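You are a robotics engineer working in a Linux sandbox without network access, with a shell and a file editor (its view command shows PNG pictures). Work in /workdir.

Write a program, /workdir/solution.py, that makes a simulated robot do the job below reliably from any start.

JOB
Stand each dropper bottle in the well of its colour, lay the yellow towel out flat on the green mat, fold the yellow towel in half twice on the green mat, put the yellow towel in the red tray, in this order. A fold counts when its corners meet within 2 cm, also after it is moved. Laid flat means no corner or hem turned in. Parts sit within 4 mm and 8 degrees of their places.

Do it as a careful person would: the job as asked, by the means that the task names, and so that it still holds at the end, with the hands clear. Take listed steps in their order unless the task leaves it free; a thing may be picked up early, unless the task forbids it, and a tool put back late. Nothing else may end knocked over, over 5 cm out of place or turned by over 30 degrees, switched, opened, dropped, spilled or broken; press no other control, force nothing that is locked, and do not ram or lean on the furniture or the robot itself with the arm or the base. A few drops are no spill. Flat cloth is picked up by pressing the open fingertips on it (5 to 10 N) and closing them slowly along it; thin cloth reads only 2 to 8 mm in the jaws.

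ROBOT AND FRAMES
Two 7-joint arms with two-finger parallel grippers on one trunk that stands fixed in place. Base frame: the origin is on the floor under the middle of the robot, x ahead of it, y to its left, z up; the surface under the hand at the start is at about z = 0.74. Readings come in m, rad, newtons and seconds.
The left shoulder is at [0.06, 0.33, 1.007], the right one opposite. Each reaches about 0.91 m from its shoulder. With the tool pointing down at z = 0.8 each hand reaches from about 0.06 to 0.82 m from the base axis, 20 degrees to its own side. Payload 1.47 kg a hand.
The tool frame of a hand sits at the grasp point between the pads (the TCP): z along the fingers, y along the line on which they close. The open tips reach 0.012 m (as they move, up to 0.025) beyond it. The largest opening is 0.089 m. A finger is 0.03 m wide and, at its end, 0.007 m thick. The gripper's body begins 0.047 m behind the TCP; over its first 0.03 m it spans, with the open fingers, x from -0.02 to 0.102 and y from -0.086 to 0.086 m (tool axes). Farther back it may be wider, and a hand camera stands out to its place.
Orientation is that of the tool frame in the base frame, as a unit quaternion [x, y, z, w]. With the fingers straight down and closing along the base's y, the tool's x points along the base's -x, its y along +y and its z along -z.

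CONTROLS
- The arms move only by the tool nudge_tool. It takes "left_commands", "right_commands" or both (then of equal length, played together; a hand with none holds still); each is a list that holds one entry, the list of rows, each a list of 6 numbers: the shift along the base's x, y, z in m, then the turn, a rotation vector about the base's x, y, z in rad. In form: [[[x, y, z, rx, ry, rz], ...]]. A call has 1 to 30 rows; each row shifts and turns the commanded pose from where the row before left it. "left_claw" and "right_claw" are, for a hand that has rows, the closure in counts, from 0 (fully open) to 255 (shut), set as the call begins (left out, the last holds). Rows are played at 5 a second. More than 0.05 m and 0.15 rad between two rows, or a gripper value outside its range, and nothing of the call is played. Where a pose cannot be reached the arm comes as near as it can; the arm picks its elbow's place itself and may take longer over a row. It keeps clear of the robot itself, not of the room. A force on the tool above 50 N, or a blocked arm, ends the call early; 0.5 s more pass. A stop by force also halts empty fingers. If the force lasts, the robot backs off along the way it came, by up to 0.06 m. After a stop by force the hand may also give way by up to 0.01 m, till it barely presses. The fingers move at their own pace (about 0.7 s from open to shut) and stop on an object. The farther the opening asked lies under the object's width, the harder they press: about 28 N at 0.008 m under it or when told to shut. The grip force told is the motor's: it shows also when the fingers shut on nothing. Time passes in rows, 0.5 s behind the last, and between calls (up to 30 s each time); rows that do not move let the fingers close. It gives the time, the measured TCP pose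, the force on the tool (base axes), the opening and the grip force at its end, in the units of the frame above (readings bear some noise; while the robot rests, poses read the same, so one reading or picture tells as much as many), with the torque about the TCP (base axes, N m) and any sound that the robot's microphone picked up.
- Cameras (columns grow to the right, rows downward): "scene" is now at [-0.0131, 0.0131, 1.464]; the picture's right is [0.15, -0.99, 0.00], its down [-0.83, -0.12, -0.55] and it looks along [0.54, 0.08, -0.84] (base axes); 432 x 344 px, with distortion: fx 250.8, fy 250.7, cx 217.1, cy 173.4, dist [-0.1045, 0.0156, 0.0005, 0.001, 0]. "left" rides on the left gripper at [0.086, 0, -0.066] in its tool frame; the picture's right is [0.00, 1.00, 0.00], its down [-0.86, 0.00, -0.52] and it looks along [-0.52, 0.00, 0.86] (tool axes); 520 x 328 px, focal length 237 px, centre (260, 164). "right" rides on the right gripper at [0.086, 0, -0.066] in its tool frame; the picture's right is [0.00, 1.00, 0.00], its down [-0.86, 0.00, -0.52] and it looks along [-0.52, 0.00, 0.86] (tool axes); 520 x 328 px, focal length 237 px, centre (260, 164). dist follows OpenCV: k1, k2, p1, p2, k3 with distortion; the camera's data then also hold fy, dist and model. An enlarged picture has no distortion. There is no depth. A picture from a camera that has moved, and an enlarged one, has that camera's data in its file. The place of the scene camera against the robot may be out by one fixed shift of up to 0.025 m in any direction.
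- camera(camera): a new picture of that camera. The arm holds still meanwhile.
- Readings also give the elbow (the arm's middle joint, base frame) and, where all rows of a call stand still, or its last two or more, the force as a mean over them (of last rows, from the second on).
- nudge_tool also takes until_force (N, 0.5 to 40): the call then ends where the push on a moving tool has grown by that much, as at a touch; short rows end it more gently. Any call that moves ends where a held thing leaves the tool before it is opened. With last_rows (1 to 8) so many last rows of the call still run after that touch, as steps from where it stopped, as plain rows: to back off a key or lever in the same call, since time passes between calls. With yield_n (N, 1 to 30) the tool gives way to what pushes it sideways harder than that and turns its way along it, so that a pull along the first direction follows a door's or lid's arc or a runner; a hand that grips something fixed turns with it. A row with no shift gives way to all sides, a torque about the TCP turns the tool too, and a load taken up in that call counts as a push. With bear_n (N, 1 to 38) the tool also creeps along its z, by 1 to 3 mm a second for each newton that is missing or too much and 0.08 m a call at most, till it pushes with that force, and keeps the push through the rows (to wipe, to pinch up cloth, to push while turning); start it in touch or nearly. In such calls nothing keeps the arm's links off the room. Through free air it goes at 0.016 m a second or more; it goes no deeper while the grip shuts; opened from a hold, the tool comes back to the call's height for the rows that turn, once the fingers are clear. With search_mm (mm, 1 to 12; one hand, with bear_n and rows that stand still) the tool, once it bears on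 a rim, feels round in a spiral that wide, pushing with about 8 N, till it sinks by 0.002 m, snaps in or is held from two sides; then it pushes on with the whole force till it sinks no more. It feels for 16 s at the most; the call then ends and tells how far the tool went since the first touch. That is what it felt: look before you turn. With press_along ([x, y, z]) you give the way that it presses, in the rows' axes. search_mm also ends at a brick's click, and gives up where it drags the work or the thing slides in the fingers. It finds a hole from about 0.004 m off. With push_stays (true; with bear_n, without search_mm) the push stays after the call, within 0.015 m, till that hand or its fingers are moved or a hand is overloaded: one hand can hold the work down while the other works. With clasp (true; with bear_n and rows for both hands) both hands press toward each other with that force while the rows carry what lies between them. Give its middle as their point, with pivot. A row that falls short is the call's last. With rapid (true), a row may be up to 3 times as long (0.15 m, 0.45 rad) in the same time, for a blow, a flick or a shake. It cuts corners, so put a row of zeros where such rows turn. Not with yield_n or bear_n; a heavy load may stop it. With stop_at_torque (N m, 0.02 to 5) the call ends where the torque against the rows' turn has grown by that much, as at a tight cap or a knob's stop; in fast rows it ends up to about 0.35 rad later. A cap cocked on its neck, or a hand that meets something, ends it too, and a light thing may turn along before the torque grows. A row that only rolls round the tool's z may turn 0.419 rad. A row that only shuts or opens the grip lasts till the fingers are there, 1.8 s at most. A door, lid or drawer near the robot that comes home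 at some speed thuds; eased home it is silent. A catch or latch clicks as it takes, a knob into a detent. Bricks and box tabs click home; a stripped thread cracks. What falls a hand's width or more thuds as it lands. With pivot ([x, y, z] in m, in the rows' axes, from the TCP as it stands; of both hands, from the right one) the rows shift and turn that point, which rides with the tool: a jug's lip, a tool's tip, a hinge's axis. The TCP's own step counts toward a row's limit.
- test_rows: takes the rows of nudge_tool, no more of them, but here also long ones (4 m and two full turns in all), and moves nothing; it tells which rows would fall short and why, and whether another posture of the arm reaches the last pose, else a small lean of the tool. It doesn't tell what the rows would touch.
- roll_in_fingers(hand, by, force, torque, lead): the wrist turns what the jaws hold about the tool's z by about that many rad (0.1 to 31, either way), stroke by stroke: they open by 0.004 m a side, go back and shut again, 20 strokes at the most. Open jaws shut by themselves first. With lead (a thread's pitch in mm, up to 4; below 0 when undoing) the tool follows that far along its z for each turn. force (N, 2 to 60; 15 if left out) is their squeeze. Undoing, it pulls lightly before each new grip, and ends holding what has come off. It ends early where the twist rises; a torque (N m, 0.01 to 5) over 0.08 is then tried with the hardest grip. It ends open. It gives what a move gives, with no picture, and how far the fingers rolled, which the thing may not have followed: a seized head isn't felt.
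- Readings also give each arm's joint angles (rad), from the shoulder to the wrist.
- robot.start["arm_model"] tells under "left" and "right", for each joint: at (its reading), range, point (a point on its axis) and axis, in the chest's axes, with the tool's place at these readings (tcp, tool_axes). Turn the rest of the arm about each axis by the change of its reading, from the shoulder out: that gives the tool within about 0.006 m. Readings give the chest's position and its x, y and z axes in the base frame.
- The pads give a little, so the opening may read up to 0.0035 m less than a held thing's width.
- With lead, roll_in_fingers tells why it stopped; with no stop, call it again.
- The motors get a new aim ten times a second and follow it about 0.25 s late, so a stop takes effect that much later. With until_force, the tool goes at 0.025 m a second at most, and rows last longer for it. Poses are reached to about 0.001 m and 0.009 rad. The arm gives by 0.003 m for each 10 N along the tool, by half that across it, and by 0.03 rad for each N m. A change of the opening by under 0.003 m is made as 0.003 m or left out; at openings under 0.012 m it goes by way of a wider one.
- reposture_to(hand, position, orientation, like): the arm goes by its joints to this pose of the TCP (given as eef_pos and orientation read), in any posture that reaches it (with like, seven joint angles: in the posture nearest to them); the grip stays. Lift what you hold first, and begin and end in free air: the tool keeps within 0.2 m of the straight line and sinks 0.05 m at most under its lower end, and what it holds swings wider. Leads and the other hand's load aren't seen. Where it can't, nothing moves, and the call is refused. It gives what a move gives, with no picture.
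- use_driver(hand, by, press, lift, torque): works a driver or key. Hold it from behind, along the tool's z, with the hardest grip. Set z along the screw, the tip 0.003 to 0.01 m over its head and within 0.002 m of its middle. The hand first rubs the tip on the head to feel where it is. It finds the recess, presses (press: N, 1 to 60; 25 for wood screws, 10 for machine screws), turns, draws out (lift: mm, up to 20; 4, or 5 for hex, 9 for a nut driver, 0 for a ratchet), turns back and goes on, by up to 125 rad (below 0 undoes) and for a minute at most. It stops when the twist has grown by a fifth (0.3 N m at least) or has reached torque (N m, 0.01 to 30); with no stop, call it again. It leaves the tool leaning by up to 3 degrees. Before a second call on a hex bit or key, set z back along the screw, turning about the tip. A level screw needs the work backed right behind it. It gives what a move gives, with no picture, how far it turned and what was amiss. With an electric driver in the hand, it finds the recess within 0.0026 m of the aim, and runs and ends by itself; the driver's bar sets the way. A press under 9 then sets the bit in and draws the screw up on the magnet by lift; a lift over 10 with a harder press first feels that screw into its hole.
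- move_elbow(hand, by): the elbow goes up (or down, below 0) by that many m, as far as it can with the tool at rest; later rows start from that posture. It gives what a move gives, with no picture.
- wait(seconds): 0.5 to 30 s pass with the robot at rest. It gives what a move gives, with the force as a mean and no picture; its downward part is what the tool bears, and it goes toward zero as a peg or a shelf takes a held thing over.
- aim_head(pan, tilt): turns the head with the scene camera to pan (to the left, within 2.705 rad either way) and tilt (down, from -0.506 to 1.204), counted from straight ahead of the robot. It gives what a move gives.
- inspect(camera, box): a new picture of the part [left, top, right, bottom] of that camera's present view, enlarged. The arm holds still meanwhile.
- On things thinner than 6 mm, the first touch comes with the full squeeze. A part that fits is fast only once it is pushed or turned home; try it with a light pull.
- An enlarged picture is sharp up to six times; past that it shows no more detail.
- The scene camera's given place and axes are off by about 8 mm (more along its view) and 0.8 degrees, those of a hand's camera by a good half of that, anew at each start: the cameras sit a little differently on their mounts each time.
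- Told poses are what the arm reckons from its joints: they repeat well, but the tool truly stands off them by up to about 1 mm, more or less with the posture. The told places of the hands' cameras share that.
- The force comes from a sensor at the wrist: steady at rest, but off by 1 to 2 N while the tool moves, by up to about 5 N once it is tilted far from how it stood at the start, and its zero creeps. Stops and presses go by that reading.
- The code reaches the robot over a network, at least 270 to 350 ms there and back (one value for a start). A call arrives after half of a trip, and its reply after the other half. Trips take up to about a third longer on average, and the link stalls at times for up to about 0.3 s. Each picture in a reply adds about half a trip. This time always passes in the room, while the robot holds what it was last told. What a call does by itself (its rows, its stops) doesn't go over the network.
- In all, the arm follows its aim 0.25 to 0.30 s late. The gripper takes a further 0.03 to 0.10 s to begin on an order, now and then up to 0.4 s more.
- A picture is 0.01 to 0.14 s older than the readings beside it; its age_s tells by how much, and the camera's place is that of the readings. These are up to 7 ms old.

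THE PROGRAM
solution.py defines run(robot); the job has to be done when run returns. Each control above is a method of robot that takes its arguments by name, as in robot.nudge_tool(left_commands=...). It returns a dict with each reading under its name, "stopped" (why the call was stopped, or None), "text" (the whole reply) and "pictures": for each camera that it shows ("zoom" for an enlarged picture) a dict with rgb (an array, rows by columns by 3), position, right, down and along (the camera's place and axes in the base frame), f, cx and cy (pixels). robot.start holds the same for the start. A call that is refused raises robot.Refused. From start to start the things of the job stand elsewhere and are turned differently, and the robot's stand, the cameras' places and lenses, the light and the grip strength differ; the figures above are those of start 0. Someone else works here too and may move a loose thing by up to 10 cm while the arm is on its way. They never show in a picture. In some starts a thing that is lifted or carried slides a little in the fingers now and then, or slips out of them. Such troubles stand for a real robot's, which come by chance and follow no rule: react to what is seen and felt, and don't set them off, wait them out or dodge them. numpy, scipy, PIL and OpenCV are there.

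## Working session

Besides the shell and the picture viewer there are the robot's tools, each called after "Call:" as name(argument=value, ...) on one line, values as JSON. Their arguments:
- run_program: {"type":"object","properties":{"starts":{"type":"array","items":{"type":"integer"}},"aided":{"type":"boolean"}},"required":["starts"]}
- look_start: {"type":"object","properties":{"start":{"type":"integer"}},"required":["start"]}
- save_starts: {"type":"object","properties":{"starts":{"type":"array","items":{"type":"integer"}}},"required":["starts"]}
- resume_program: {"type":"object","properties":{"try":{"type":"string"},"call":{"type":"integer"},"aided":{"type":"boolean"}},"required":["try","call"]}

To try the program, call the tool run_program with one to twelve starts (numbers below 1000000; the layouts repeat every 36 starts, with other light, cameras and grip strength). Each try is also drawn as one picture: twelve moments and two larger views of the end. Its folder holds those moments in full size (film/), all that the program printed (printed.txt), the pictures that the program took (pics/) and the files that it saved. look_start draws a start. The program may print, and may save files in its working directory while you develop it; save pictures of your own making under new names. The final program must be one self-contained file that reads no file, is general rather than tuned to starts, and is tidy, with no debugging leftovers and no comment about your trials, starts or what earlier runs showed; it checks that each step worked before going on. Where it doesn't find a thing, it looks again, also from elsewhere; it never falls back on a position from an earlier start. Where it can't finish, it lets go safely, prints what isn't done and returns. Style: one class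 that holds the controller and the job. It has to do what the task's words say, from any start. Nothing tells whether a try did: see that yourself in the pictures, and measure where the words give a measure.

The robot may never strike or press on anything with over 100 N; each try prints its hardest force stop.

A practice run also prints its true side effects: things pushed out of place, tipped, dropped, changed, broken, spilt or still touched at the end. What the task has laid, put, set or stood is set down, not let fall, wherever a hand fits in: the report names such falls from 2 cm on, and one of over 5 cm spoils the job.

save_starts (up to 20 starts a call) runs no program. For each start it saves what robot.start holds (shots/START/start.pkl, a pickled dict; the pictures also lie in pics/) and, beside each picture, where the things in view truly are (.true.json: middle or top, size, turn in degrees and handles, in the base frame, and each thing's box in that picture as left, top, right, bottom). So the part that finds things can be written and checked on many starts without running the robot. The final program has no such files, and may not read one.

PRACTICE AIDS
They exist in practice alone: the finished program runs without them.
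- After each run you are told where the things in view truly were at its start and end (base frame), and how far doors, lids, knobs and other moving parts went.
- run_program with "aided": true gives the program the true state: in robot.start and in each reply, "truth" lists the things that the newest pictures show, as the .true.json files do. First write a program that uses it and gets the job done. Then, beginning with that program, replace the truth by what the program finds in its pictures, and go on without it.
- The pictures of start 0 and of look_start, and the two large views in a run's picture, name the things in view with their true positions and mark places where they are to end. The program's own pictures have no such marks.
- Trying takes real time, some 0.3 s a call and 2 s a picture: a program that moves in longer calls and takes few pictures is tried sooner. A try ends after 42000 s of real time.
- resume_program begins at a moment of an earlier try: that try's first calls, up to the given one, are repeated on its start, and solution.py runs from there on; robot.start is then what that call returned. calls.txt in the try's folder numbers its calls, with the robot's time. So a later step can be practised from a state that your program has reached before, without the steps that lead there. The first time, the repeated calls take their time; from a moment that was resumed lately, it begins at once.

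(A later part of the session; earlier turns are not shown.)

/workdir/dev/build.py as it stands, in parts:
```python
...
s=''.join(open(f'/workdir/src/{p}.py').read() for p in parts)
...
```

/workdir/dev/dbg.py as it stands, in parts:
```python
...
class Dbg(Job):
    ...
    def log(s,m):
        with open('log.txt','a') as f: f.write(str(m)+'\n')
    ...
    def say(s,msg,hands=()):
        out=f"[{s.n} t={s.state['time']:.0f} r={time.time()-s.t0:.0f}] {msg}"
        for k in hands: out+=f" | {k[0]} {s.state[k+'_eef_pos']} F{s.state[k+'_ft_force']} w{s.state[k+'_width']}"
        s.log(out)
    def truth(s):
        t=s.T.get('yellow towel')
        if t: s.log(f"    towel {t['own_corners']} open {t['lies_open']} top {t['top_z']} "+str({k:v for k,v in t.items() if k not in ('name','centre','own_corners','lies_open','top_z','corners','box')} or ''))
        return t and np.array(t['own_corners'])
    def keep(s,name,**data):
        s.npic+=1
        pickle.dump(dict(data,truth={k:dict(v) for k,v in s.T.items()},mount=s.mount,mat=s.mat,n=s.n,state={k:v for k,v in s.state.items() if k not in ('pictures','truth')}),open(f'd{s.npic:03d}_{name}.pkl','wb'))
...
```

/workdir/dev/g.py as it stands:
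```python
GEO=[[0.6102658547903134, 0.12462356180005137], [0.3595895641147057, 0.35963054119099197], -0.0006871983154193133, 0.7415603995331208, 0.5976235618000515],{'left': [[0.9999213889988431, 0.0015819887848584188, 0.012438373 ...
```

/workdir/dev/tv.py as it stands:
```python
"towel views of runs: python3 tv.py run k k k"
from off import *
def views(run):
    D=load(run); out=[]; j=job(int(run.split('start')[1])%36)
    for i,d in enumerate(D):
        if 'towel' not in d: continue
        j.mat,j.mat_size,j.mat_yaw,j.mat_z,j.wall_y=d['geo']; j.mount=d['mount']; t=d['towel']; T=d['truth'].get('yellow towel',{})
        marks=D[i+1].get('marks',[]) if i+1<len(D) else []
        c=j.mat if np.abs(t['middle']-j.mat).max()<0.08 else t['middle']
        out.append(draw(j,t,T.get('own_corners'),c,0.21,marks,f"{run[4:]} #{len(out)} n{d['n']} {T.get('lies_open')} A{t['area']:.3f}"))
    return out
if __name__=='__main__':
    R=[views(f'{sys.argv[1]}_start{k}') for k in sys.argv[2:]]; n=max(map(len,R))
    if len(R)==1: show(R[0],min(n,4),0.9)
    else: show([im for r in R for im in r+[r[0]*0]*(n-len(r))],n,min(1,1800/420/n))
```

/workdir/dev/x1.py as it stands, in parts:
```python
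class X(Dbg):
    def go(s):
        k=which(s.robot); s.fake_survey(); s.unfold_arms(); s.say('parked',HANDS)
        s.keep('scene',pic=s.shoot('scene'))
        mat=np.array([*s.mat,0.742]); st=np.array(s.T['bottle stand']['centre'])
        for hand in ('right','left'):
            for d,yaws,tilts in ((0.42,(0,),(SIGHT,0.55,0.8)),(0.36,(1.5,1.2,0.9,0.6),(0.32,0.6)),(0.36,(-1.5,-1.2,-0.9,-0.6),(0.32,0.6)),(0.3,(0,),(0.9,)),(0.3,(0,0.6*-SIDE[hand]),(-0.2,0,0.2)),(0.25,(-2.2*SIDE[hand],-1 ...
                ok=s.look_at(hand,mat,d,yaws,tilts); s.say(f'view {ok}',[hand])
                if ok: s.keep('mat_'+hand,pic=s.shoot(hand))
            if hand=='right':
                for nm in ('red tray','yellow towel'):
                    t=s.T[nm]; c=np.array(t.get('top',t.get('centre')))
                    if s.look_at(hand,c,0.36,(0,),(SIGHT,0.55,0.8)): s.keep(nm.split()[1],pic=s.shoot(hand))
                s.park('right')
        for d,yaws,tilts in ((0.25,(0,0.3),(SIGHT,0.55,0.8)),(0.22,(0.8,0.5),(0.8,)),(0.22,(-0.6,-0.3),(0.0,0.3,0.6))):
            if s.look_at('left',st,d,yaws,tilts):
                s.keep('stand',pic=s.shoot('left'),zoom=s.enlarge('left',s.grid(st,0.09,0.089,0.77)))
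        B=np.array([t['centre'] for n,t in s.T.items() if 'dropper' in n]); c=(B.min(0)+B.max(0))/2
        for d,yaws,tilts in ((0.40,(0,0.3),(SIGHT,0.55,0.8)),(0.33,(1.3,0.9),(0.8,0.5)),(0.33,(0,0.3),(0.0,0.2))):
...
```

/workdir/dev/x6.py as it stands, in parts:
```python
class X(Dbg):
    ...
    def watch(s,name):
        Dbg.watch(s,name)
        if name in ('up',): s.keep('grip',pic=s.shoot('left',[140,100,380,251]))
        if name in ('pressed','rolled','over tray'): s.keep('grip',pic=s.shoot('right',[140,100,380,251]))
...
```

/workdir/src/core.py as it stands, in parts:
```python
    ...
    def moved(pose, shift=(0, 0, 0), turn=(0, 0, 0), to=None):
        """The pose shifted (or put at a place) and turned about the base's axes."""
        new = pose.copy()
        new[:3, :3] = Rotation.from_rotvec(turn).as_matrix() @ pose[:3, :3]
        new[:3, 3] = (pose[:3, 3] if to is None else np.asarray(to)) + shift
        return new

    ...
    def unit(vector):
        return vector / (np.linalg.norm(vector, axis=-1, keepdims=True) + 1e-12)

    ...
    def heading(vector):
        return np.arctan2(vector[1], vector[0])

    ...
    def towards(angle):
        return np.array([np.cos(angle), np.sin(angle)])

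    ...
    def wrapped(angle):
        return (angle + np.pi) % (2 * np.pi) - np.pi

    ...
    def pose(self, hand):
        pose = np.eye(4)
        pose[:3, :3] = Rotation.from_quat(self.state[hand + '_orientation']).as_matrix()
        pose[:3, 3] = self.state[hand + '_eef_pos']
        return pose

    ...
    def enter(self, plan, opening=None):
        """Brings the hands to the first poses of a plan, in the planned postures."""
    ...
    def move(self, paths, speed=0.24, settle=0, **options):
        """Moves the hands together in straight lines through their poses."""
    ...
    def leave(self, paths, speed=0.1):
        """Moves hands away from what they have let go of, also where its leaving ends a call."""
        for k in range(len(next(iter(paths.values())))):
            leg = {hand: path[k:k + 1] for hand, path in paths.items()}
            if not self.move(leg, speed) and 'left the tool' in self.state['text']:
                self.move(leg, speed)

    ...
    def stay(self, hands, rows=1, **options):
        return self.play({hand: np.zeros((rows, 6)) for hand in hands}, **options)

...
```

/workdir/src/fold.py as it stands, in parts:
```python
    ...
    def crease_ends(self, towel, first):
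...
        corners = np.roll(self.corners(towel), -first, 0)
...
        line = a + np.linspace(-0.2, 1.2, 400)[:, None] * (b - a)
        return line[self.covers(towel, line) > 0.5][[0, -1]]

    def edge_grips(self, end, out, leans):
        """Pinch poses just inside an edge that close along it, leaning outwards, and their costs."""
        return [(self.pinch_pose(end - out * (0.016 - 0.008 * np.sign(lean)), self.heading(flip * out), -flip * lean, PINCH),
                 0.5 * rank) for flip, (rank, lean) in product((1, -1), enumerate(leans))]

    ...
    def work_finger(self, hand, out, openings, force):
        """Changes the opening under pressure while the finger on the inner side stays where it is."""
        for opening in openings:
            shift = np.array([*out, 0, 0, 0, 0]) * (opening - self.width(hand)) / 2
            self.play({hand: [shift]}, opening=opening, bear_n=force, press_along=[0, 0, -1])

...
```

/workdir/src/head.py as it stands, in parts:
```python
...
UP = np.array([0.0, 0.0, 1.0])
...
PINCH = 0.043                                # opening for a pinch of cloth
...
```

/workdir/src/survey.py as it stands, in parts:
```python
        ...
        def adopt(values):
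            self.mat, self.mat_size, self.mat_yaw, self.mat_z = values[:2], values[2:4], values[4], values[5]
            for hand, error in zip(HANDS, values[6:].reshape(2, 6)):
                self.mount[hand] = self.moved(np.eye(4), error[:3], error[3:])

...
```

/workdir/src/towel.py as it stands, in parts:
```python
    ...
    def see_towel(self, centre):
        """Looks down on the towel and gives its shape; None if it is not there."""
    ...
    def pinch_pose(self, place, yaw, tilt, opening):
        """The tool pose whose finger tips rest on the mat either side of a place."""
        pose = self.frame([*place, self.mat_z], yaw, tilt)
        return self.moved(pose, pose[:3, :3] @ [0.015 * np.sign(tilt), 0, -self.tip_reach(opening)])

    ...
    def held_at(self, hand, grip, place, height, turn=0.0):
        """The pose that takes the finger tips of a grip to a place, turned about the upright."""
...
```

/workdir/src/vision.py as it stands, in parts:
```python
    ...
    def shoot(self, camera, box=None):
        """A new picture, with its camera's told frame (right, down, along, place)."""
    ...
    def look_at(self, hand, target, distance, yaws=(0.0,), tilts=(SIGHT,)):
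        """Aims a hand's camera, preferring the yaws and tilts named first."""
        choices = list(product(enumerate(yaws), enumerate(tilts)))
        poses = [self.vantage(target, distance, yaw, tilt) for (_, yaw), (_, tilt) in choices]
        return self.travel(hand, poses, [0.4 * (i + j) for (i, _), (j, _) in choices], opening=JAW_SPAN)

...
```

```bash
cd /workdir; cat src/towel.py src/fold.py
```

```text
    # ------------------------------------------------------- seeing the towel

    def on_mat(self, points, margin=0.0):
        axes = np.array([self.towards(self.mat_yaw), self.towards(self.mat_yaw + np.pi / 2)])
        return (np.abs((points[..., :2] - self.mat) @ axes.T) < self.mat_size / 2 - margin).all(-1)

    def cloth_mask(self, picture, points):
        """Which points of a raster show the towel."""
        colours = cv2.GaussianBlur(self.sample(picture, points), (3, 3), 0)
        warmth, redness, yellowness = (self.ratio(colours, *pair) for pair in ((RED, BLUE), (RED, GREEN), (GREEN, BLUE)))
        wood = ~self.on_mat(points, -0.01) & (redness > 0.02) & (redness < 0.2) & (yellowness > 0.05)
        if self.wood is None:
            self.wood = np.percentile(yellowness[wood], 35)
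        yellow = (yellowness > self.wood + 0.1) & (np.abs(redness - 0.08) < 0.13)
        yellow |= self.on_mat(points, 0.003) & (warmth > self.wood + 0.05)
        for near, far in self.boxes:
            yellow &= ~((points[..., :2] > near[:2]) & (points[..., :2] < far[:2])).all(-1)
        return self.largest(ndimage.binary_opening(ndimage.binary_closing(yellow, iterations=2), iterations=1))

    def see_towel(self, centre):
        """Looks down on the towel and gives its shape; None if it is not there."""
        self.park('left')
        for _ in range(3):
            if not self.look_at('right', [*centre, self.mat_z], 0.45, (0, 0.3), (0.45, SIGHT, 0.6, 0.8)):
                return None
            picture = self.shoot('right')
            points = self.grid(centre, [0.3, 0.42], 0.001, self.mat_z + 0.002)
            self.wood = None
            mask = self.cloth_mask(picture, points)
            if mask.sum() < 4000:
                return None
            low, high = points[mask].min(0), points[mask].max(0)
            if self.in_sight(picture, points[mask]).all():
                picture = self.enlarge('right', list(product(*zip(low - 0.015, high + 0.015))))
                mask = self.cloth_mask(picture, points)
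                break
            centre = (low + high)[:2] / 2
        return self.shape(mask, points[0, 0, :2], picture)

    def shape(self, mask, origin, picture):
        """Mask, outline (anticlockwise, in steps of 1 mm), area and middle of the cloth."""
        contour = max(cv2.findContours(mask.astype(np.uint8), cv2.RETR_EXTERNAL, cv2.CHAIN_APPROX_NONE)[0], key=len)
        line = ndimage.gaussian_filter1d(contour[:, 0, ::-1].astype(float), 1.5, axis=0, mode='wrap')
        if cv2.contourArea(np.float32(line), True) < 0:
            line = line[::-1]
        run = np.r_[0, np.cumsum(np.linalg.norm(np.diff(line, axis=0), axis=1))]
        line = np.column_stack([np.interp(np.arange(0, run[-1]), run, column) for column in line.T])
        return dict(mask=mask, origin=origin, outline=origin + line / 1000, area=mask.sum() / 1e6,
                    middle=origin + np.argwhere(mask).mean(0) / 1000, picture=picture)

    @staticmethod
    def covers(towel, places):
        cells = np.moveaxis((places - towel['origin']) * 1000, -1, 0)
        return ndimage.map_coordinates(towel['mask'].astype(np.float32), cells, order=1)

    @staticmethod
    def bulge(line):
        """How far a line strays from its chord."""
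        chord = line[-1] - line[0]
        return np.abs((line - line[0]) @ [chord[1], -chord[0]]).max() / (np.linalg.norm(chord) + 1e-9)

    def tips(self, towel):
        """The points of the outline that jut out, each rated for being a true corner."""
        line = towel['outline']

        def angles(span):
            ahead, behind = (np.roll(line, k, 0) - line for k in (-span, span))
            return (self.heading(behind.T) - self.heading(ahead.T)) % (2 * np.pi)

        near, far = angles(8), angles(22)
        blend = near + far
        found = []
        for k in np.flatnonzero((blend == ndimage.minimum_filter1d(blend, 41, mode='wrap')) & (far < 2.5)):
            ahead, behind = (line[(k + sign * np.arange(3, 45)) % len(line)] for sign in (1, -1))
            crooked = self.bulge(ahead) + self.bulge(behind)
            odd = (max(far[k] - 1.65, (1.5 - far[k]) / 3, 0) / 0.35) ** 2 + (max(near[k] - 1.85, 0) / 0.35) ** 2
            inward = self.heading(self.unit(ahead[22] - line[k]) + self.unit(behind[22] - line[k]))
            found.append(dict(index=k, place=line[k], inward=inward, angle=far[k],
                              rating=1 / (1 + odd + (crooked / 0.008) ** 2)))
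        return found

    # ----------------------------------------------------- handling the towel

    def pinch_pose(self, place, yaw, tilt, opening):
        """The tool pose whose finger tips rest on the mat either side of a place."""
        pose = self.frame([*place, self.mat_z], yaw, tilt)
        return self.moved(pose, pose[:3, :3] @ [0.015 * np.sign(tilt), 0, -self.tip_reach(opening)])

    def pinches(self, towel, tip):
        """Tool poses that pinch the cloth close to a tip with both fingers on it, and their costs."""
        places = self.grid(tip['place'], 0.045, 0.002, 0)[..., :2].reshape(-1, 2)
        places = places[self.covers(towel, places) > 0.5]
        distances = np.linalg.norm(places - tip['place'], axis=1)
        poses, costs = [], []
        for twist, tilts in product((0, -0.4, 0.4, -0.8, 0.8), ((0.0,), (-0.5, -0.25, 0.25, 0.5))):
            yaw = tip['inward'] + twist
            lengths = np.linspace(-0.015, 0.015, 11) if tilts[0] == 0 else np.linspace(-0.005, 0.005, 3)
            share = [self.covers(towel, places[:, None] + lengths[:, None] * self.towards(yaw)
                                 + side * (PINCH / 2 + 0.007) * self.towards(yaw + np.pi / 2)).mean(1)
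                     for side in (-1, 1)]
            fit = distances + 0.2 * np.maximum(0.6 - np.minimum(*share), 0)
            best = np.argmin(fit)
            for flip, tilt in product((0, np.pi), tilts):
                poses.append(self.pinch_pose(places[best], yaw + flip, tilt, PINCH))
                costs.append(40 * fit[best] + 0.5 * abs(twist) + 1.2 * abs(tilt))
        return poses, costs

    def pinch(self, plan, opening=PINCH, force=9):
        """Presses the open finger tips on the cloth and shuts them; gives the hands that hold it."""
        if not (self.enter(plan, opening) and self.move({hand: plan[hand]['path'][1:2] for hand in plan}, speed=0.15)):
            return []
        press = dict(bear_n=force, press_along=[0, 0, -1])
        self.stay(plan, 8, **press)
        self.stay(plan, 3, opening=0, **press)
        return [hand for hand in plan if self.width(hand) > 0.001]

    def let_go(self, hands, opening=PINCH):
        """Sets the held cloth down, smoothes the pinch out and lifts the fingers off it."""
        press = dict(bear_n=3, press_along=[0, 0, -1])
        self.stay(hands, 4, **press)
        self.stay(hands, 3, opening=opening, **press)
        self.leave({hand: [self.moved(self.pose(hand), 0.05 * UP)] for hand in hands})
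        self.rise(hands, 0.14)

    def held_at(self, hand, grip, place, height, turn=0.0):
        """The pose that takes the finger tips of a grip to a place, turned about the upright."""
        pose = self.moved(grip, turn=turn * UP, to=[*place, self.mat_z + height + 0.025])
        for _ in range(2):
            pose = self.in_reach(hand, pose)
            lowest = 0.025 * pose[:3, 2] - [0, 0, 0.015 * abs(pose[2, 0])]
            pose[:3, 3] = np.array([*place, self.mat_z + height]) - lowest
        return pose

    def trail(self, towel, tip, hand='right'):
        """Lifts the towel by one tip and draws it out across the mat."""
        poses, costs = self.pinches(towel, tip)
        way = -SIDE[hand] * np.array([0, 1.0])
        lane = self.mat - [0.03, 0]
        paths, rated = [], []
        for pose, cost in zip(poses, costs):
            ideal = (self.heading(way) - tip['inward'] + np.pi) % (2 * np.pi) - np.pi
            for turn in (ideal, ideal / 2, ideal - np.sign(ideal) * 2 * np.pi):
                paths.append([self.moved(pose, 0.09 * UP), pose, self.held_at(hand, pose, pose[:2, 3], 0.2),
                              self.held_at(hand, pose, lane + 0.13 * way, 0.36, turn / 2),
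                              self.held_at(hand, pose, lane - 0.09 * way, 0.07, turn),
                              self.held_at(hand, pose, lane - 0.17 * way, 0.008, turn)])
                rated.append(cost + 0.5 * (turn == ideal / 2))
        plan = self.plan({hand: (paths, rated)})
        if plan is None:
            return False
        path = plan[hand]['path']
        done = bool(self.pinch(plan)) and self.move({hand: path[2:4]}, settle=2) and self.move({hand: path[4:]})
        if done:
            self.let_go([hand])
        else:
            self.stay([hand], 2, opening=PINCH)
            self.rise([hand])
        return done

    def spread_plan(self, towel, pair):
        """Plans to lift two tips (left hand's first), stretch them and lay the towel down."""
        span = pair[0]['place'] - pair[1]['place']
        way = np.sign((towel['middle'] - pair[0]['place']) @ [span[1], -span[0]])
        apart = np.linalg.norm(span)
        choices = {}
        for hand, tip in zip(HANDS, pair):
            side = SIDE[hand]
            turn = self.heading([way, -side]) - tip['inward']
            turn = (turn + np.pi) % (2 * np.pi) - np.pi
            poses, costs = self.pinches(towel, tip)
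            paths = []
            for pose in poses:
                wide = side * (TOWEL_SIDE / 2 - 0.015)
                narrow = side * max(apart / 2 - 0.015, 0.075)
                paths.append([self.moved(pose, 0.07 * UP), pose, self.held_at(hand, pose, pose[:2, 3], 0.1),
                              self.held_at(hand, pose, self.mat + [0.15 * way, narrow], 0.3, turn),
                              self.held_at(hand, pose, self.mat + [0.15 * way, wide], 0.3, turn),
                              self.held_at(hand, pose, self.mat + [-0.06 * way, wide], 0.05, turn),
                              self.held_at(hand, pose, self.mat + [-0.125 * way, wide], 0.006, turn)])
            choices[hand] = (paths, costs)
        return self.plan(choices)

    def spread(self, plan):
        """Carries out a spread_plan; gives how far apart the hands got, or None if the cloth got away."""
        paths = {hand: plan[hand]['path'] for hand in HANDS}
        held = self.pinch(plan)
        if len(held) == 2 and self.move({hand: paths[hand][2:4] for hand in HANDS}, speed=0.2, settle=1):
            self.move({hand: [self.moved(self.pose(hand), [0, SIDE[hand] * 0.18 - paths[hand][3][1, 3] + self.mat[1], 0])]
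                       for hand in HANDS}, speed=0.025, until_force=3)
            offsets = {hand: [0, self.pose(hand)[1, 3] - paths[hand][4][1, 3] - SIDE[hand] * 0.002, 0] for hand in HANDS}
            apart = self.pose('left')[1, 3] - self.pose('right')[1, 3]
            self.watch('taut')
            if self.move({hand: [self.moved(pose, offsets[hand]) for pose in paths[hand][5:]] for hand in HANDS}, speed=0.2):
                self.let_go(HANDS)
                return apart
        self.stay(HANDS, 2, opening=PINCH)
        self.rise(HANDS)
        return None

    def pairs(self, towel):
        """Pairs of tips, the likeliest to be neighbouring corners first."""
        line, rated = towel['outline'], []
        for a, b in combinations(self.tips(towel), 2):
            apart = np.linalg.norm(a['place'] - b['place'])
            if apart < 0.13:
                continue
            arcs = (line[a['index']:b['index'] + 1], np.r_[line[b['index']:], line[:a['index'] + 1]])
            crooked = min(self.bulge(arc) for arc in arcs)
            length = np.exp(-((apart - TOWEL_SIDE) / (0.03 if apart > TOWEL_SIDE else 0.08)) ** 2)
            rated.append(((0.3 + a['rating']) * (0.3 + b['rating']) * length / (1 + (crooked / 0.04) ** 2), a, b))
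        return sorted(rated, key=lambda entry: -entry[0])

    # ---------------------------------------------------------------- folding

    def corners(self, towel):
        """The four corners of a squarish outline: near left, far left, far right, near right."""
        yaw = self.rectangle(towel['outline'])[2]
        return np.array([towel['outline'][np.argmax(towel['outline'] @ self.towards(yaw + angle))]
                         for angle in np.radians([135, 45, -45, -135])])

    def crease_ends(self, towel, first):
        """Where a line that halves two opposite sides meets the outline."""
        corners = np.roll(self.corners(towel), -first, 0)
        a, b = (corners[0] + corners[1]) / 2, (corners[2] + corners[3]) / 2
        line = a + np.linspace(-0.2, 1.2, 400)[:, None] * (b - a)
        return line[self.covers(towel, line) > 0.5][[0, -1]]

    def edge_grips(self, end, out, leans):
        """Pinch poses just inside an edge that close along it, leaning outwards, and their costs."""
        return [(self.pinch_pose(end - out * (0.016 - 0.008 * np.sign(lean)), self.heading(flip * out), -flip * lean, PINCH),
                 0.5 * rank) for flip, (rank, lean) in product((1, -1), enumerate(leans))]

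    def lay_path(self, hand, grip, crease, centre, way, low):
        """Lifts a hand's end of a crease, then draws the hanging halves along way onto centre."""
        held = grip[:2, 3] + 0.025 * grip[:2, 2]
        across = np.array([-way[1], way[0]])
        across *= np.sign(across @ (crease[0] - crease[1]))
        turn = self.wrapped(self.heading(across) - self.heading(crease[0] - crease[1]))
        place = centre + across * ((held - crease.mean(0)) @ self.unit(crease[0] - crease[1]))
        return [self.held_at(hand, grip, held, low + 0.142)] + [
            self.held_at(hand, grip, place + along * way, low + height, turn)
            for along, height in ((-0.2, 0.125), (-0.07, 0.088), (0.025, 0.03), (0.058, 0.0))]

    def lay_fold(self, plan, way):
        """Runs the lay_paths that end a plan, lets go and strokes the crease over."""
        self.move({hand: plan[hand]['path'][-5:-3] for hand in HANDS}, speed=0.15, settle=2)
        self.watch('up')
        self.move({hand: plan[hand]['path'][-3:] for hand in HANDS}, speed=0.12)
        self.watch('laid')
        self.stay(HANDS, 2, opening=0.03)
        apart = self.unit(self.pose('left')[:3, 3] - self.pose('right')[:3, 3])
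        self.leave({hand: [self.moved(self.pose(hand), SIDE[hand] * spread * apart + [*(along * way), height])
                           for along, height, spread in ((0.035, 0.03, 0), (0.04, 0.1, 0.04))]
                    for hand in HANDS})

    def fold_once(self, towel):
        """Lifts the towel by the middles of its side hems and lays it down, the crease towards the robot."""
        way = -self.towards(self.mat_yaw)
        crease = self.crease_ends(towel, 0)
        centre = self.mat + way * np.clip(self.mat[0] - 0.57, -0.08, 0.08)
        choices = {}
        for hand, end in zip(HANDS, crease):
            grips, costs = zip(*self.edge_grips(end, self.unit(end - crease.mean(0)), (0, 0.2, -0.2, 0.35)))
            choices[hand] = ([[self.moved(grip, 0.08 * UP), self.moved(grip, 0.02 * UP),
                               *self.lay_path(hand, grip, crease, centre, way, 0.008)] for grip in grips], costs)
        plan = self.plan(choices)
        if plan is None:
            return False
        self.pinch(plan)
        self.lay_fold(plan, way)

    def fold_again(self, towel):
        """The right hand raises a ridge from the spine; the left takes both its layers at the open edge."""
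        way = self.towards(self.mat_yaw - np.pi / 2)
        crease = self.crease_ends(towel, 1)
        out = self.unit(crease[1] - crease[0])
        draw = np.array([*(0.05 * out), 0.0])
        choices = {}
        for hand, end, leans in zip(HANDS, crease, ((0, 0.15, -0.15), (0.45, 0.55, 0.35, 0.65))):
            grips, costs = zip(*self.edge_grips(end, -SIDE[hand] * out, leans))
            paths = []
            for grip in grips:
                if hand == 'right':
                    path = [self.moved(grip, draw + 0.08 * UP), self.moved(grip, 0.02 * UP), grip,
                            self.moved(grip, 0.025 * UP + draw / 4), *[self.moved(grip, draw + 0.052 * UP)] * 3]
                else:
                    path = [*[self.moved(grip, 0.1 * UP)] * 5, self.moved(grip, draw + 0.1 * UP),
                            self.moved(grip, draw + 0.033 * UP)]
                paths.append(path + self.lay_path(hand, path[-1], crease + draw[:2], towel['middle'] + 0.07 * way, way, {'left': 0.018, 'right': 0.037}[hand]))
            choices[hand] = (paths, costs)
        plan = self.plan(choices)
        if plan is None or not self.enter(plan, PINCH):
            return False
        self.pinch({'right': dict(plan['right'], by_joints=False)})
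        self.move({'right': plan['right']['path'][3:5]}, speed=0.08)
        self.stay(['left'], opening=0.07)
        self.move({hand: plan[hand]['path'][5:7] for hand in HANDS}, speed=0.12)
        self.watch('ridge')
        self.stay(['left'], 3, opening=0)
        self.watch('taken')
        self.lay_fold(plan, way)

    def carry_plan(self, towel, tray, tray_yaw):
        """Plans to roll the folded towel's spine up between the fingers and to lay it into the tray."""
        spine, hem = self.crease_ends(towel, 0)[::-1]
        out = self.unit(spine - hem)
        place = spine - out * (0.009 + PINCH / 2)
        paths, costs = [], []
        for flip, lean, quarter in product((1, -1), (0, 0.25, -0.25), range(4)):
            grip = self.pinch_pose(place, self.heading(out) + flip * np.pi / 2, lean, PINCH)
            way = self.towards(tray_yaw + quarter * np.pi / 2)
            turn = self.wrapped(self.heading(way) - self.heading(out))
            path = [self.moved(grip, 0.08 * UP), self.moved(grip, 0.025 * UP), grip]
            path += [self.held_at('right', grip, place - back * out, height) for back, height in ((0.06, 0.09), (0.09, 0.17))]
            path += [self.held_at('right', grip, tray + along * way, height, turn)
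                     for along, height in ((-0.085, 0.17), (-0.085, 0.12), (-0.02, 0.09), (0.03, 0.02))]
            paths.append(path)
            costs.append(3 * abs(lean) + 0.3 * abs(turn) + 6 * abs(path[-1][2, 1]) + 2 * abs(path[-1][2, 0]))
        return self.plan({'right': (paths, costs)}), out

    def work_finger(self, hand, out, openings, force):
        """Changes the opening under pressure while the finger on the inner side stays where it is."""
        for opening in openings:
            shift = np.array([*out, 0, 0, 0, 0]) * (opening - self.width(hand)) / 2
            self.play({hand: [shift]}, opening=opening, bear_n=force, press_along=[0, 0, -1])

    def carry(self, plan, out):
        path = plan['right']['path']
        self.enter(plan, PINCH)
        self.move({'right': path[1:2]}, speed=0.15)
        self.stay(['right'], 8, bear_n=10, press_along=[0, 0, -1])
        self.watch('pressed')
        self.work_finger('right', out, (0.035, 0.027, 0.019, 0.012), 10)
        self.stay(['right'], 2, opening=0, bear_n=10, press_along=[0, 0, -1])
        self.watch('rolled')
        self.move({'right': path[3:7]}, speed=0.2, settle=2)
        self.watch('over tray')
        self.move({'right': path[7:]}, speed=0.12)
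        self.watch('laid')
        self.stay(['right'], 5, bear_n=4, press_along=[0, 0, -1])
        self.work_finger('right', self.unit(path[-1][:2, 3] - path[-2][:2, 3]), (0.02, 0.03, 0.04, 0.05), 4)
        self.leave({'right': [self.moved(self.pose('right'), 0.08 * UP)]})
        return True
```

```bash
cd /workdir; cat dev/build.py dev/dbg.py dev/g.py dev/x6.py dev/gv.py dev/fake.py dev/off.py
```

```text
import sys,pickle,os
parts=[p for p in ('head','core','vision','survey','bottles','towel','fold','tail') if os.path.exists(f'/workdir/src/{p}.py')]
s=''.join(open(f'/workdir/src/{p}.py').read() for p in parts)
if len(sys.argv)>1:
    tab={k:pickle.load(open(f'/workdir/shots/{k}/start.pkl','rb'))['left_eef_pos'][:2] for k in range(36)}
    d=pickle.load(open('/workdir/shots/3/start.pkl','rb'))
    s+=f"\n\nSTARTS={tab}\nMODEL={ {k:d[k] for k in ('arm_model','chest position')} }\n"
    s+=open('/workdir/dev/dbg.py').read()
    for f in sys.argv[1:]: s+=open(f).read()
open('/workdir/solution.py','w').write(s)
compile(s,'solution.py','exec')
import time, pickle, traceback
def which(robot): return min(STARTS,key=lambda k:np.abs(np.array(STARTS[k])-robot.start['left_eef_pos'][:2]).sum())
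class Dbg(Job):
    def __init__(s, robot):
        s.T={}; s.n=0; s.t0=time.time(); s.npic=0
        for k,v in MODEL.items(): robot.start.setdefault(k,v)
        s.note(robot.start)
        Job.__init__(s,robot)
    def note(s,o):
        for t in o.get('truth',[]) or []: s.T.setdefault(t['name'],{}).update(t)
    def log(s,m):
        with open('log.txt','a') as f: f.write(str(m)+'\n')
    def call(s,control,**kw):
        s.n+=1
        try: o=Job.call(s,control,**kw)
        except s.robot.Refused as e: s.log(f'   ({s.n} {control}) REFUSED {str(e)[:200]}'); raise
        s.note(o)
        extra=[l[:130] for l in o['text'].split('\n') if not l.startswith(('time:','left_','right_','chest','head pan','left joints','right joints','taken','hardest press','stops so far')) and 'as much as was asked' not in l]
        if extra and control!='inspect': s.log(f"   ({s.n} {control}) "+' / '.join(extra))
        return o
    def say(s,msg,hands=()):
        out=f"[{s.n} t={s.state['time']:.0f} r={time.time()-s.t0:.0f}] {msg}"
        for k in hands: out+=f" | {k[0]} {s.state[k+'_eef_pos']} F{s.state[k+'_ft_force']} w{s.state[k+'_width']}"
        s.log(out)
    def truth(s):
        t=s.T.get('yellow towel')
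        if t: s.log(f"    towel {t['own_corners']} open {t['lies_open']} top {t['top_z']} "+str({k:v for k,v in t.items() if k not in ('name','centre','own_corners','lies_open','top_z','corners','box')} or ''))
        return t and np.array(t['own_corners'])
    def keep(s,name,**data):
        s.npic+=1
        pickle.dump(dict(data,truth={k:dict(v) for k,v in s.T.items()},mount=s.mount,mat=s.mat,n=s.n,state={k:v for k,v in s.state.items() if k not in ('pictures','truth')}),open(f'd{s.npic:03d}_{name}.pkl','wb'))
    def plan(s,choices):
        t=time.process_time(); p=Job.plan(s,choices)
        if p is None: s.log(f'   plan FAILED {[(h,len(c[0])) for h,c in choices.items()]} best '+str({h:[round(float(o["cost"]),1) for o in s.rate(h,*choices[h])[:2]] for h in choices}))
        elif max(o['cost'] for o in p.values())>3 or time.process_time()-t>4: s.log('   plan '+str({h:(int(o['index']),round(float(o['cost']),2),bool(o['by_joints'])) for h,o in p.items()})+f' cpu {time.process_time()-t:.1f}')
        return p
    def fake_survey(s):
        m=np.array(s.T['green mat']['top']); s.mat=m[:2]; s.wall_y=m[1]+0.475
        s.boxes=[(np.array([m[0]+0.05,m[1]+0.19,0.7]),np.array([m[0]+0.19,m[1]+0.36,0.85])),(np.array([m[0]-0.22,m[1]+0.19,0.7]),np.array([m[0]+0.19,m[1]+0.45,0.82]))]
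def run(robot):
    b=X(robot)
    try: b.go()
    except Exception: b.log(traceback.format_exc()); print(traceback.format_exc()[-600:])
def _watch(s,name):
    s.say(name,HANDS); s.truth()
Dbg.watch=_watch
def _see(s,c):
    t=Job.see_towel(s,c); s.say('seen '+(f"area {t['area']:.4f}" if t else 'NONE')); s.truth()
    if t: s.keep('towel',towel=t,geo=(s.mat,s.mat_size,s.mat_yaw,s.mat_z,s.wall_y))
    return t
Dbg.see_towel=_see
def _pinch(s,plan,*a,**k):
    r=Job.pinch(s,plan,*a,**k); s.say(f'pinched {r} '+str({h:(int(o['index']),round(float(o['cost']),1)) for h,o in plan.items()}),list(plan)); s.truth(); return r
Dbg.pinch=_pinch
def _adopt(s,geo,mount):
    s.mat,s.mat_size,s.mat_yaw,s.mat_z,s.wall_y=[np.array(g) if isinstance(g,list) else g for g in geo]; s.mount={h:np.array(m) for h,m in mount.items()}; m=s.mat; s.table_z=s.mat_z-0.002
    s.boxes=[(np.array([m[0]-0.22,m[1]+0.185,0.7]),np.array([m[0]+0.19,m[1]+0.45,0.83]))]
Dbg.adopt=_adopt
GEO=[[0.6102658547903134, 0.12462356180005137], [0.3595895641147057, 0.35963054119099197], -0.0006871983154193133, 0.7415603995331208, 0.5976235618000515],{'left': [[0.9999213889988431, 0.0015819887848584188, 0.01243837345108707, -0.0033315025184448], [-0.0016086182036621204, 0.9999964351706461, 0.002131195315893447, 0.0034103315471767158], [-0.01243495758332019, -0.00215103637445337, 0.9999203692656814, -0.0009165899974264721], [0.0, 0.0, 0.0, 1.0]], 'right': [[0.9999777720973614, 0.00325213084237572, 0.005820563218604167, 0.0004203851058819702], [-0.0032287460706647182, 0.9999866972149376, -0.004022510655305565, 0.0012895663774284637], [-0.005833567519868632, 0.004003628122709232, 0.9999749699126705, -0.004086195138972776], [0.0, 0.0, 0.0, 1.0]]}
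class X(Dbg):
    def close(s,p):
        if s.look_at('right',[*p,s.mat_z],0.22,(0,0.5,-0.5),(0.7,0.9,0.5)): s.keep('grip',pic=s.shoot('right',[80,0,440,227]))
    def watch(s,name):
        Dbg.watch(s,name)
        if name in ('up',): s.keep('grip',pic=s.shoot('left',[140,100,380,251]))
        if name in ('pressed','rolled','over tray'): s.keep('grip',pic=s.shoot('right',[140,100,380,251]))
    def go(s):
        s.adopt(*GEO); s.boxes=[(np.array([*(s.mat+[0.05,0.19]),0.7]),np.array([*(s.mat+[0.19,0.36]),0.86]))]
        t=s.see_towel(s.mat-[0.05,0]); s.park('right'); s.fold_again(t)
        t=s.see_towel(s.mat-[0.05,0.05]); s.close(t['middle'])
        s.carry(*s.carry_plan(t,np.array([0.812,-0.208]),np.radians(-84)))
        s.close(np.array([0.812,-0.208])); s.truth()
from tv import *
r=sys.argv[1]; D=load(r,'grip'); V=views(r); ims=[cv2.resize(bgr(d['pic']),(420,int(420*d['pic']['rgb'].shape[0]/d['pic']['rgb'].shape[1])),interpolation=cv2.INTER_AREA)[:265] for d in D]
out=[]
if V: tile(V,"m1.png",4,1); out=[cv2.imread("m1.png")]
if ims: tile(ims,'m0.png',4,1); out.append(cv2.imread('m0.png'))
cv2.imwrite('v.png',np.vstack(out))
from off import *
import time
def fake(mx,my,k=3):
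    j=job(k); j.mat=np.array([mx,my]); j.mat_size=np.array([.36,.36]); j.mat_yaw=0.; j.wall_y=my+0.475; j.state=dict(j.state)
    j.boxes=[(np.array([*(j.mat+[0.05,0.19]),0.7]),np.array([*(j.mat+[0.19,0.36]),0.86]))]
    for h,p,sw in (('left',[0.33,0.3,1.08],0.7),('right',[0.33,-0.4,1.08],0.0)):
        put(j,h,j.frame(p),sw)
    return j
def put(j,h,pose,sw):
    seed=np.array([-1.4*np.sign(sw),-0.6,1.4*np.sign(sw),1.9,0,1.3,0])
    q,m=j.inverse(h,seed[None],pose[None],sw,rounds=30); setq(j,h,q[0])
def setq(j,h,q):
    T=j.forward(h,q[None])[2][0]
    j.state[h+'_joint angles']=list(q); j.state[h+'_eef_pos']=list(T[:3,3]); j.state[h+'_orientation']=list(M.Rotation.from_matrix(T[:3,:3]).as_quat())
"offline helpers"
import sys,pickle,types,numpy as np,cv2,glob,json,os
sys.path.insert(0,'/workdir/dev')
from tile import tile
def module():
    parts=[p for p in ('head','core','vision','survey','bottles','towel','fold','tail') if os.path.exists(f'/workdir/src/{p}.py')]
    m=types.ModuleType('sol'); exec(compile(''.join(open(f'/workdir/src/{p}.py').read() for p in parts),'sol','exec'),m.__dict__); return m
M=module()
def job(k=3):
    r=types.SimpleNamespace(start=pickle.load(open(f'/workdir/shots/{k}/start.pkl','rb')),Refused=Exception)
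    r.camera=lambda camera: dict(r.start)
    return M.Job(r)
def things(k):
    T={}
    for cam in ('scene','left','right'):
        for t in json.load(open(f'/workdir/shots/{k}/pics/000_{cam}.true.json'))['things']: T.setdefault(t['name'],{}).update(t)
    return T
def load(run,pat='*'):
    return [pickle.load(open(f,'rb'))|{'file':f} for f in sorted(glob.glob(f'/workdir/runs/{run}/d*_{pat}.pkl'))]
def bgr(p): return np.ascontiguousarray(p['rgb'][...,::-1])
def show(ims,cols=3,scale=1.0): tile(ims,'/workdir/dev/v.png',cols,scale)
def draw(j,t,corners=None,c=None,half=0.22,marks=(),text=''):
    c=j.mat if c is None else c
    pts=j.grid(c,half,0.001,j.mat_z+0.002); im=np.nan_to_num(j.sample(t['picture'],pts))[::-1,::-1,::-1].astype(np.uint8).copy(); n=im.shape[0]
    P=lambda p: (int(round(n-1-(p[1]-pts[0,0,1])*1000)),int(round(n-1-(p[0]-pts[0,0,0])*1000)))
    for p in t['outline'][::6]: cv2.circle(im,P(p),0,(255,0,255),-1)
    for x in j.tips(t):
        cv2.line(im,P(x['place']-0.004*j.towards(x['inward'])),P(x['place']-0.012*j.towards(x['inward'])),(255,255,255),1); cv2.putText(im,'%d'%min(9,x['rating']*10),P(x['place']-0.022*j.towards(x['inward'])+[-.004,.004]),0,0.4,(255,255,255),1)
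    for i,p in enumerate(corners if corners is not None else []): cv2.circle(im,P(p),3,(0,0,255),1); cv2.putText(im,'abcd'[i],P(np.array(p[:2])+[0,-.005]),0,0.4,(0,0,255),1)
    for p in marks: cv2.circle(im,P(p),9,(255,128,0),1)
    cv2.putText(im,text,(3,14),0,0.45,(255,255,255),1)
    return im
```

```bash
cd /workdir
cat > dev/x7.py <<'E'
import os
class X(Dbg):
    def close(s,p):
        if s.look_at('right',[*p,s.mat_z],0.25,(0,0.5,-0.5),(0.7,0.9,0.5)): s.keep('grip',pic=s.shoot('right',[80,0,440,227]))
    def shot(s,name):
        Dbg.watch(s,name); s.keep('grip',pic=s.shoot('right',[110,70,410,259]))
    def go(s):
        s.adopt(*GEO); s.boxes=[(np.array([*(s.mat+[0.05,0.19]),0.7]),np.array([*(s.mat+[0.19,0.36]),0.86]))]
        v=0
        for v in range(9):
            try: os.close(os.open(f'/tmp/variant_{TAG}_{v}',os.O_CREAT|os.O_EXCL)); break
            except OSError: pass
        s.log(f'variant {v} cwd {os.getcwd()} wall {time.time():.0f}')
        t=s.see_towel(s.mat-[0.05,0.05])
        tray=np.array([0.812,-0.208]); way=s.towards(np.radians(-84))
        hem,spine=s.crease_ends(t,0); out=s.unit(spine-hem)
        paths,costs=[],[]
        if v==0: grips=s.edge_grips(spine,out,(0,0.2,-0.2))
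        else:
            grips=[]
            for flip in (1,-1):
                g=s.pinch_pose(spine-out*0.008,s.heading(out)+flip*np.pi/2,0,PINCH)
                g=s.moved(g,turn=np.array([-out[1],out[0],0])*0.14); grips.append((g,0))
        for grip,cost in grips:
            held=grip[:2,3]+0.025*grip[:2,2]; turn=s.wrapped(s.heading(way)-s.heading(out))
            inset=(spine-held)@out
            path=[s.moved(grip,0.08*UP),s.moved(grip,0.025*UP),s.held_at('right',grip,held+0.01*out,0.045)]
            path+=[s.held_at('right',grip,tray+a*way,h,turn) for a,h in ((-0.15,0.055),(-0.05,0.06),(0.03,0.05),(0.075-inset,0.014))]
            paths.append(path); costs.append(cost)
        plan=s.plan({'right':(paths,costs)}); path=plan['right']['path']
        s.enter(plan,PINCH); s.move({'right':path[1:2]},speed=0.15)
        press=dict(bear_n=10,press_along=[0,0,-1])
        s.stay(['right'],12,**press); s.say(f"pressed T{s.state['right_ft_torque']}",['right'])
        if v==0: s.stay(['right'],3,opening=0,**press)
        else:
            s.work_finger('right',out,(0.035,0.027,0.019,0.012),10); s.stay(['right'],2,opening=0,**press)
        s.shot('shut')
        s.move({'right':path[2:3]},speed=0.1); s.shot('lifted')
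        s.move({'right':path[3:5]},speed=0.15); s.shot('rim')
        s.move({'right':path[5:]},speed=0.1); s.shot('laid')
        s.stay(['right'],3,opening=0.035)
        s.leave({'right':[s.moved(s.pose('right'),0.08*UP)]})
        s.close(tray); s.truth(); s.log(s.T['red tray']); s.log(f'wall {time.time():.0f}')
TAG='a'
E
python3 dev/build.py dev/g.py dev/x7.py
```

```text
(no output)
```

Call:
resume_program(try="023_start6", call=174, aided=true)

```text
start 6: the program ran to its end; ended at 389 s after 20 calls; force stops 0; side effects: none; picture: runs/024_start6/film.png
truly, at the start (base frame, m): red dropper bottle middle [0.424, 0.382, 0.778], turned -132.0 degrees; orange dropper bottle middle [0.581, 0.364, 0.778], turned -59.0 degrees; yellow dropper bottle middle [0.522, 0.394, 0.778], turned 161.0 degrees; green dropper bottle middle [0.426, 0.328, 0.778], turned -48.0 degrees; teal dropper bottle middle [0.497, 0.45, 0.778], turned -10.0 degrees; blue dropper bottle middle [0.484, 0.503, 0.778], turned -91.0 degrees; purple dropper bottle middle [0.451, 0.444, 0.778], turned 84.0 degrees; pink dropper bottle middle [0.58, 0.492, 0.778], turned -22.0 degrees; brown dropper bottle middle [0.482, 0.345, 0.778], turned 154.0 degrees; black dropper bottle middle [0.416, 0.275, 0.778], turned 25.0 degrees; white dropper bottle middle [0.531, 0.507, 0.778], turned 52.0 degrees; yellow towel middle [0.515, -0.177, 0.758], its own corners [[0.456, -0.272, 0.741], [0.517, -0.233, 0.741], [0.519, -0.157, 0.769], [0.452, -0.13, 0.759]], 20% lying open; green mat top [0.61, 0.125, 0.742], turned -90.0 degrees; red tray top [0.812, -0.208, 0.744], turned -84.0 degrees
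truly, at the end (base frame, m): red dropper bottle middle [0.424, 0.382, 0.778], turned -132.0 degrees; orange dropper bottle middle [0.581, 0.364, 0.778], turned -59.0 degrees; yellow dropper bottle middle [0.522, 0.394, 0.778], turned 161.0 degrees; green dropper bottle middle [0.426, 0.328, 0.778], turned -48.0 degrees; teal dropper bottle middle [0.497, 0.45, 0.778], turned -10.0 degrees; blue dropper bottle middle [0.484, 0.503, 0.778], turned -91.0 degrees; purple dropper bottle middle [0.451, 0.444, 0.778], turned 84.0 degrees; brown dropper bottle middle [0.482, 0.345, 0.778], turned 154.0 degrees; black dropper bottle middle [0.416, 0.275, 0.778], turned 25.0 degrees; white dropper bottle middle [0.531, 0.507, 0.778], turned 52.0 degrees; yellow towel middle [0.815, -0.207, 0.753], its own corners [[0.863, -0.133, 0.749], [0.865, -0.138, 0.745], [0.858, -0.119, 0.745], [0.856, -0.118, 0.748]], 24% lying open; green mat top [0.61, 0.125, 0.742], turned -90.0 degrees; red tray top [0.812, -0.208, 0.744], turned -84.0 degrees; red tray middle [0.812, -0.208, 0.754], turned -84.0 degrees
```

Call:
resume_program(try="023_start6", call=174, aided=true)

```text
start 6: the program ran to its end; ended at 393 s after 24 calls; force stops 0; side effects: none; picture: runs/025_start6/film.png
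truly, at the start (base frame, m): red dropper bottle middle [0.424, 0.382, 0.778], turned -132.0 degrees; orange dropper bottle middle [0.581, 0.364, 0.778], turned -59.0 degrees; yellow dropper bottle middle [0.522, 0.394, 0.778], turned 161.0 degrees; green dropper bottle middle [0.426, 0.328, 0.778], turned -48.0 degrees; teal dropper bottle middle [0.497, 0.45, 0.778], turned -10.0 degrees; blue dropper bottle middle [0.484, 0.503, 0.778], turned -91.0 degrees; purple dropper bottle middle [0.451, 0.444, 0.778], turned 84.0 degrees; pink dropper bottle middle [0.58, 0.492, 0.778], turned -22.0 degrees; brown dropper bottle middle [0.482, 0.345, 0.778], turned 154.0 degrees; black dropper bottle middle [0.416, 0.275, 0.778], turned 25.0 degrees; white dropper bottle middle [0.531, 0.507, 0.778], turned 52.0 degrees; yellow towel middle [0.515, -0.177, 0.758], its own corners [[0.456, -0.272, 0.741], [0.517, -0.233, 0.741], [0.519, -0.157, 0.769], [0.452, -0.13, 0.759]], 20% lying open; green mat top [0.61, 0.125, 0.742], turned -90.0 degrees; red tray top [0.812, -0.208, 0.744], turned -84.0 degrees
truly, at the end (base frame, m): red dropper bottle middle [0.424, 0.382, 0.778], turned -132.0 degrees; orange dropper bottle middle [0.581, 0.364, 0.778], turned -59.0 degrees; yellow dropper bottle middle [0.522, 0.394, 0.778], turned 161.0 degrees; green dropper bottle middle [0.426, 0.328, 0.778], turned -48.0 degrees; teal dropper bottle middle [0.497, 0.45, 0.778], turned -10.0 degrees; blue dropper bottle middle [0.484, 0.503, 0.778], turned -91.0 degrees; purple dropper bottle middle [0.451, 0.444, 0.778], turned 84.0 degrees; brown dropper bottle middle [0.482, 0.345, 0.778], turned 154.0 degrees; black dropper bottle middle [0.416, 0.275, 0.778], turned 25.0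 degrees; white dropper bottle middle [0.531, 0.507, 0.778], turned 52.0 degrees; yellow towel middle [0.828, -0.22, 0.748], its own corners [[0.906, -0.162, 0.75], [0.902, -0.159, 0.745], [0.901, -0.153, 0.746], [0.903, -0.155, 0.75]], 27% lying open; green mat top [0.61, 0.125, 0.742], turned -90.0 degrees; red tray top [0.812, -0.208, 0.744], turned -84.0 degrees; red tray middle [0.812, -0.208, 0.754], turned -84.0 degrees
```

```bash
cd /workdir; ls runs | tail -3; for r in 024 025; do cut -c1-220 runs/${r}_start6/log.txt; done
```

```text
023_start6
024_start6
025_start6
variant 0 cwd /workdir/runs/024_start6 wall 1798685710
[5 t=362 r=12] seen area 0.0236
    towel [[0.629, 0.108, 0.747], [0.628, 0.097, 0.743], [0.626, 0.11, 0.744], [0.625, 0.115, 0.747]] open 0.27 top 0.767 
[8 t=371 r=58] pressed T[0.05, 0.17, 0.0] | r [0.5521, -0.0201, 0.7694] F[-1.2, 0.4, 6.9] w0.0428
[9 t=373 r=97] shut | l [0.33, 0.3, 1.0806] F[-0.5, 0.4, 0.4] w0.0299 | r [0.5518, -0.0199, 0.7704] F[-3.2, 0.3, 9.5] w0.0068
    towel [[0.627, 0.1, 0.747], [0.627, 0.092, 0.743], [0.625, 0.106, 0.744], [0.623, 0.109, 0.747]] open 0.24 top 0.779 
[11 t=375 r=122] lifted | l [0.3302, 0.2999, 1.0805] F[-0.4, 0.3, 0.5] w0.0299 | r [0.5507, -0.0312, 0.8058] F[0.0, -0.2, 0.2] w0.0024
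    towel [[0.627, 0.084, 0.747], [0.627, 0.074, 0.743], [0.625, 0.089, 0.743], [0.623, 0.093, 0.746]] open 0.22 top 0.796 
[13 t=378 r=168] rim | l [0.3302, 0.2999, 1.0806] F[-0.5, 0.3, 0.4] w0.0299 | r [0.7983, -0.1595, 0.8264] F[0.3, 0.7, 0.4] w0.0024
    towel [[0.849, -0.045, 0.746], [0.848, -0.045, 0.741], [0.843, -0.029, 0.741], [0.841, -0.025, 0.742]] open 0.18 top 0.817 
[15 t=381 r=205] laid | l [0.3301, 0.3, 1.0806] F[-0.7, 0.0, 0.3] w0.0299 | r [0.8097, -0.2679, 0.7794] F[0.6, 0.6, 0.7] w0.0024
    towel [[0.863, -0.136, 0.749], [0.865, -0.138, 0.745], [0.858, -0.119, 0.745], [0.856, -0.118, 0.748]] open 0.22 top 0.781 
    towel [[0.863, -0.133, 0.749], [0.865, -0.138, 0.745], [0.858, -0.119, 0.745], [0.856, -0.118, 0.748]] open 0.24 top 0.777 
{'name': 'red tray', 'top': [0.812, -0.208, 0.744], 'size': [0.216, 0.216, 0.028], 'yaw': -84.0, 'centre': [0.812, -0.208, 0.754], 'tilt': 0, 'foot_top_z': [0.74, 0.768]}
wall 1798685957
variant 1 cwd /workdir/runs/025_start6 wall 1798686009
[5 t=362 r=9] seen area 0.0236
    towel [[0.629, 0.108, 0.747], [0.628, 0.097, 0.743], [0.626, 0.11, 0.744], [0.625, 0.115, 0.747]] open 0.27 top 0.767 
[8 t=370 r=39] pressed T[-0.25, 0.16, -0.09] | r [0.5513, -0.0298, 0.7686] F[-4.8, -2.8, 10.3] w0.0432
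[13 t=377 r=113] shut | l [0.3298, 0.3, 1.0806] F[-0.4, 0.2, 0.2] w0.0299 | r [0.5556, -0.0133, 0.7706] F[0.3, -3.8, 10.5] w0.0082
    towel [[0.63, 0.112, 0.747], [0.628, 0.102, 0.743], [0.626, 0.115, 0.744], [0.625, 0.119, 0.747]] open 0.25 top 0.769 
[15 t=380 r=141] lifted | l [0.33, 0.3, 1.0805] F[-0.5, 0.2, 0.4] w0.0299 | r [0.5471, -0.0377, 0.8044] F[0.0, 0.0, -0.1] w0.0048
    towel [[0.631, 0.068, 0.747], [0.627, 0.068, 0.743], [0.626, 0.076, 0.744], [0.627, 0.075, 0.748]] open 0.22 top 0.796 
[17 t=383 r=195] rim | l [0.3301, 0.3001, 1.0806] F[-0.4, 0.1, 0.5] w0.0299 | r [0.798, -0.1629, 0.8313] F[0.3, 0.8, -0.3] w0.0044
    towel [[0.895, -0.064, 0.751], [0.889, -0.064, 0.741], [0.889, -0.058, 0.741], [0.891, -0.057, 0.746]] open 0.2 top 0.841 
[19 t=387 r=245] laid | l [0.3299, 0.3001, 1.0806] F[-0.5, 0.2, 0.4] w0.0299 | r [0.8109, -0.2759, 0.7832] F[-0.3, 0.5, 2.2] w0.0048
    towel [[0.906, -0.162, 0.75], [0.902, -0.159, 0.745], [0.901, -0.153, 0.746], [0.903, -0.155, 0.75]] open 0.24 top 0.795 
    towel [[0.906, -0.162, 0.75], [0.902, -0.159, 0.745], [0.901, -0.153, 0.746], [0.903, -0.155, 0.75]] open 0.27 top 0.759 
{'name': 'red tray', 'centre': [0.812, -0.208, 0.754], 'size': [0.216, 0.216, 0.028], 'yaw': -84.0, 'tilt': 0, 'foot_top_z': [0.74, 0.768], 'top': [0.812, -0.208, 0.744]}
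wall 1798686302
```

```bash
cd /workdir/dev; python3 gv.py 024_start6; cp v.png a.png; python3 gv.py 025_start6; python3 -c "
import cv2,numpy as np
a=cv2.imread('a.png');b=cv2.imread('v.png');print(a.shape,b.shape)
cv2.imwrite('v.png',np.vstack([a[440:],b[440:]]))"
```

```text
(948, 1680, 3) (948, 1680, 3)
```

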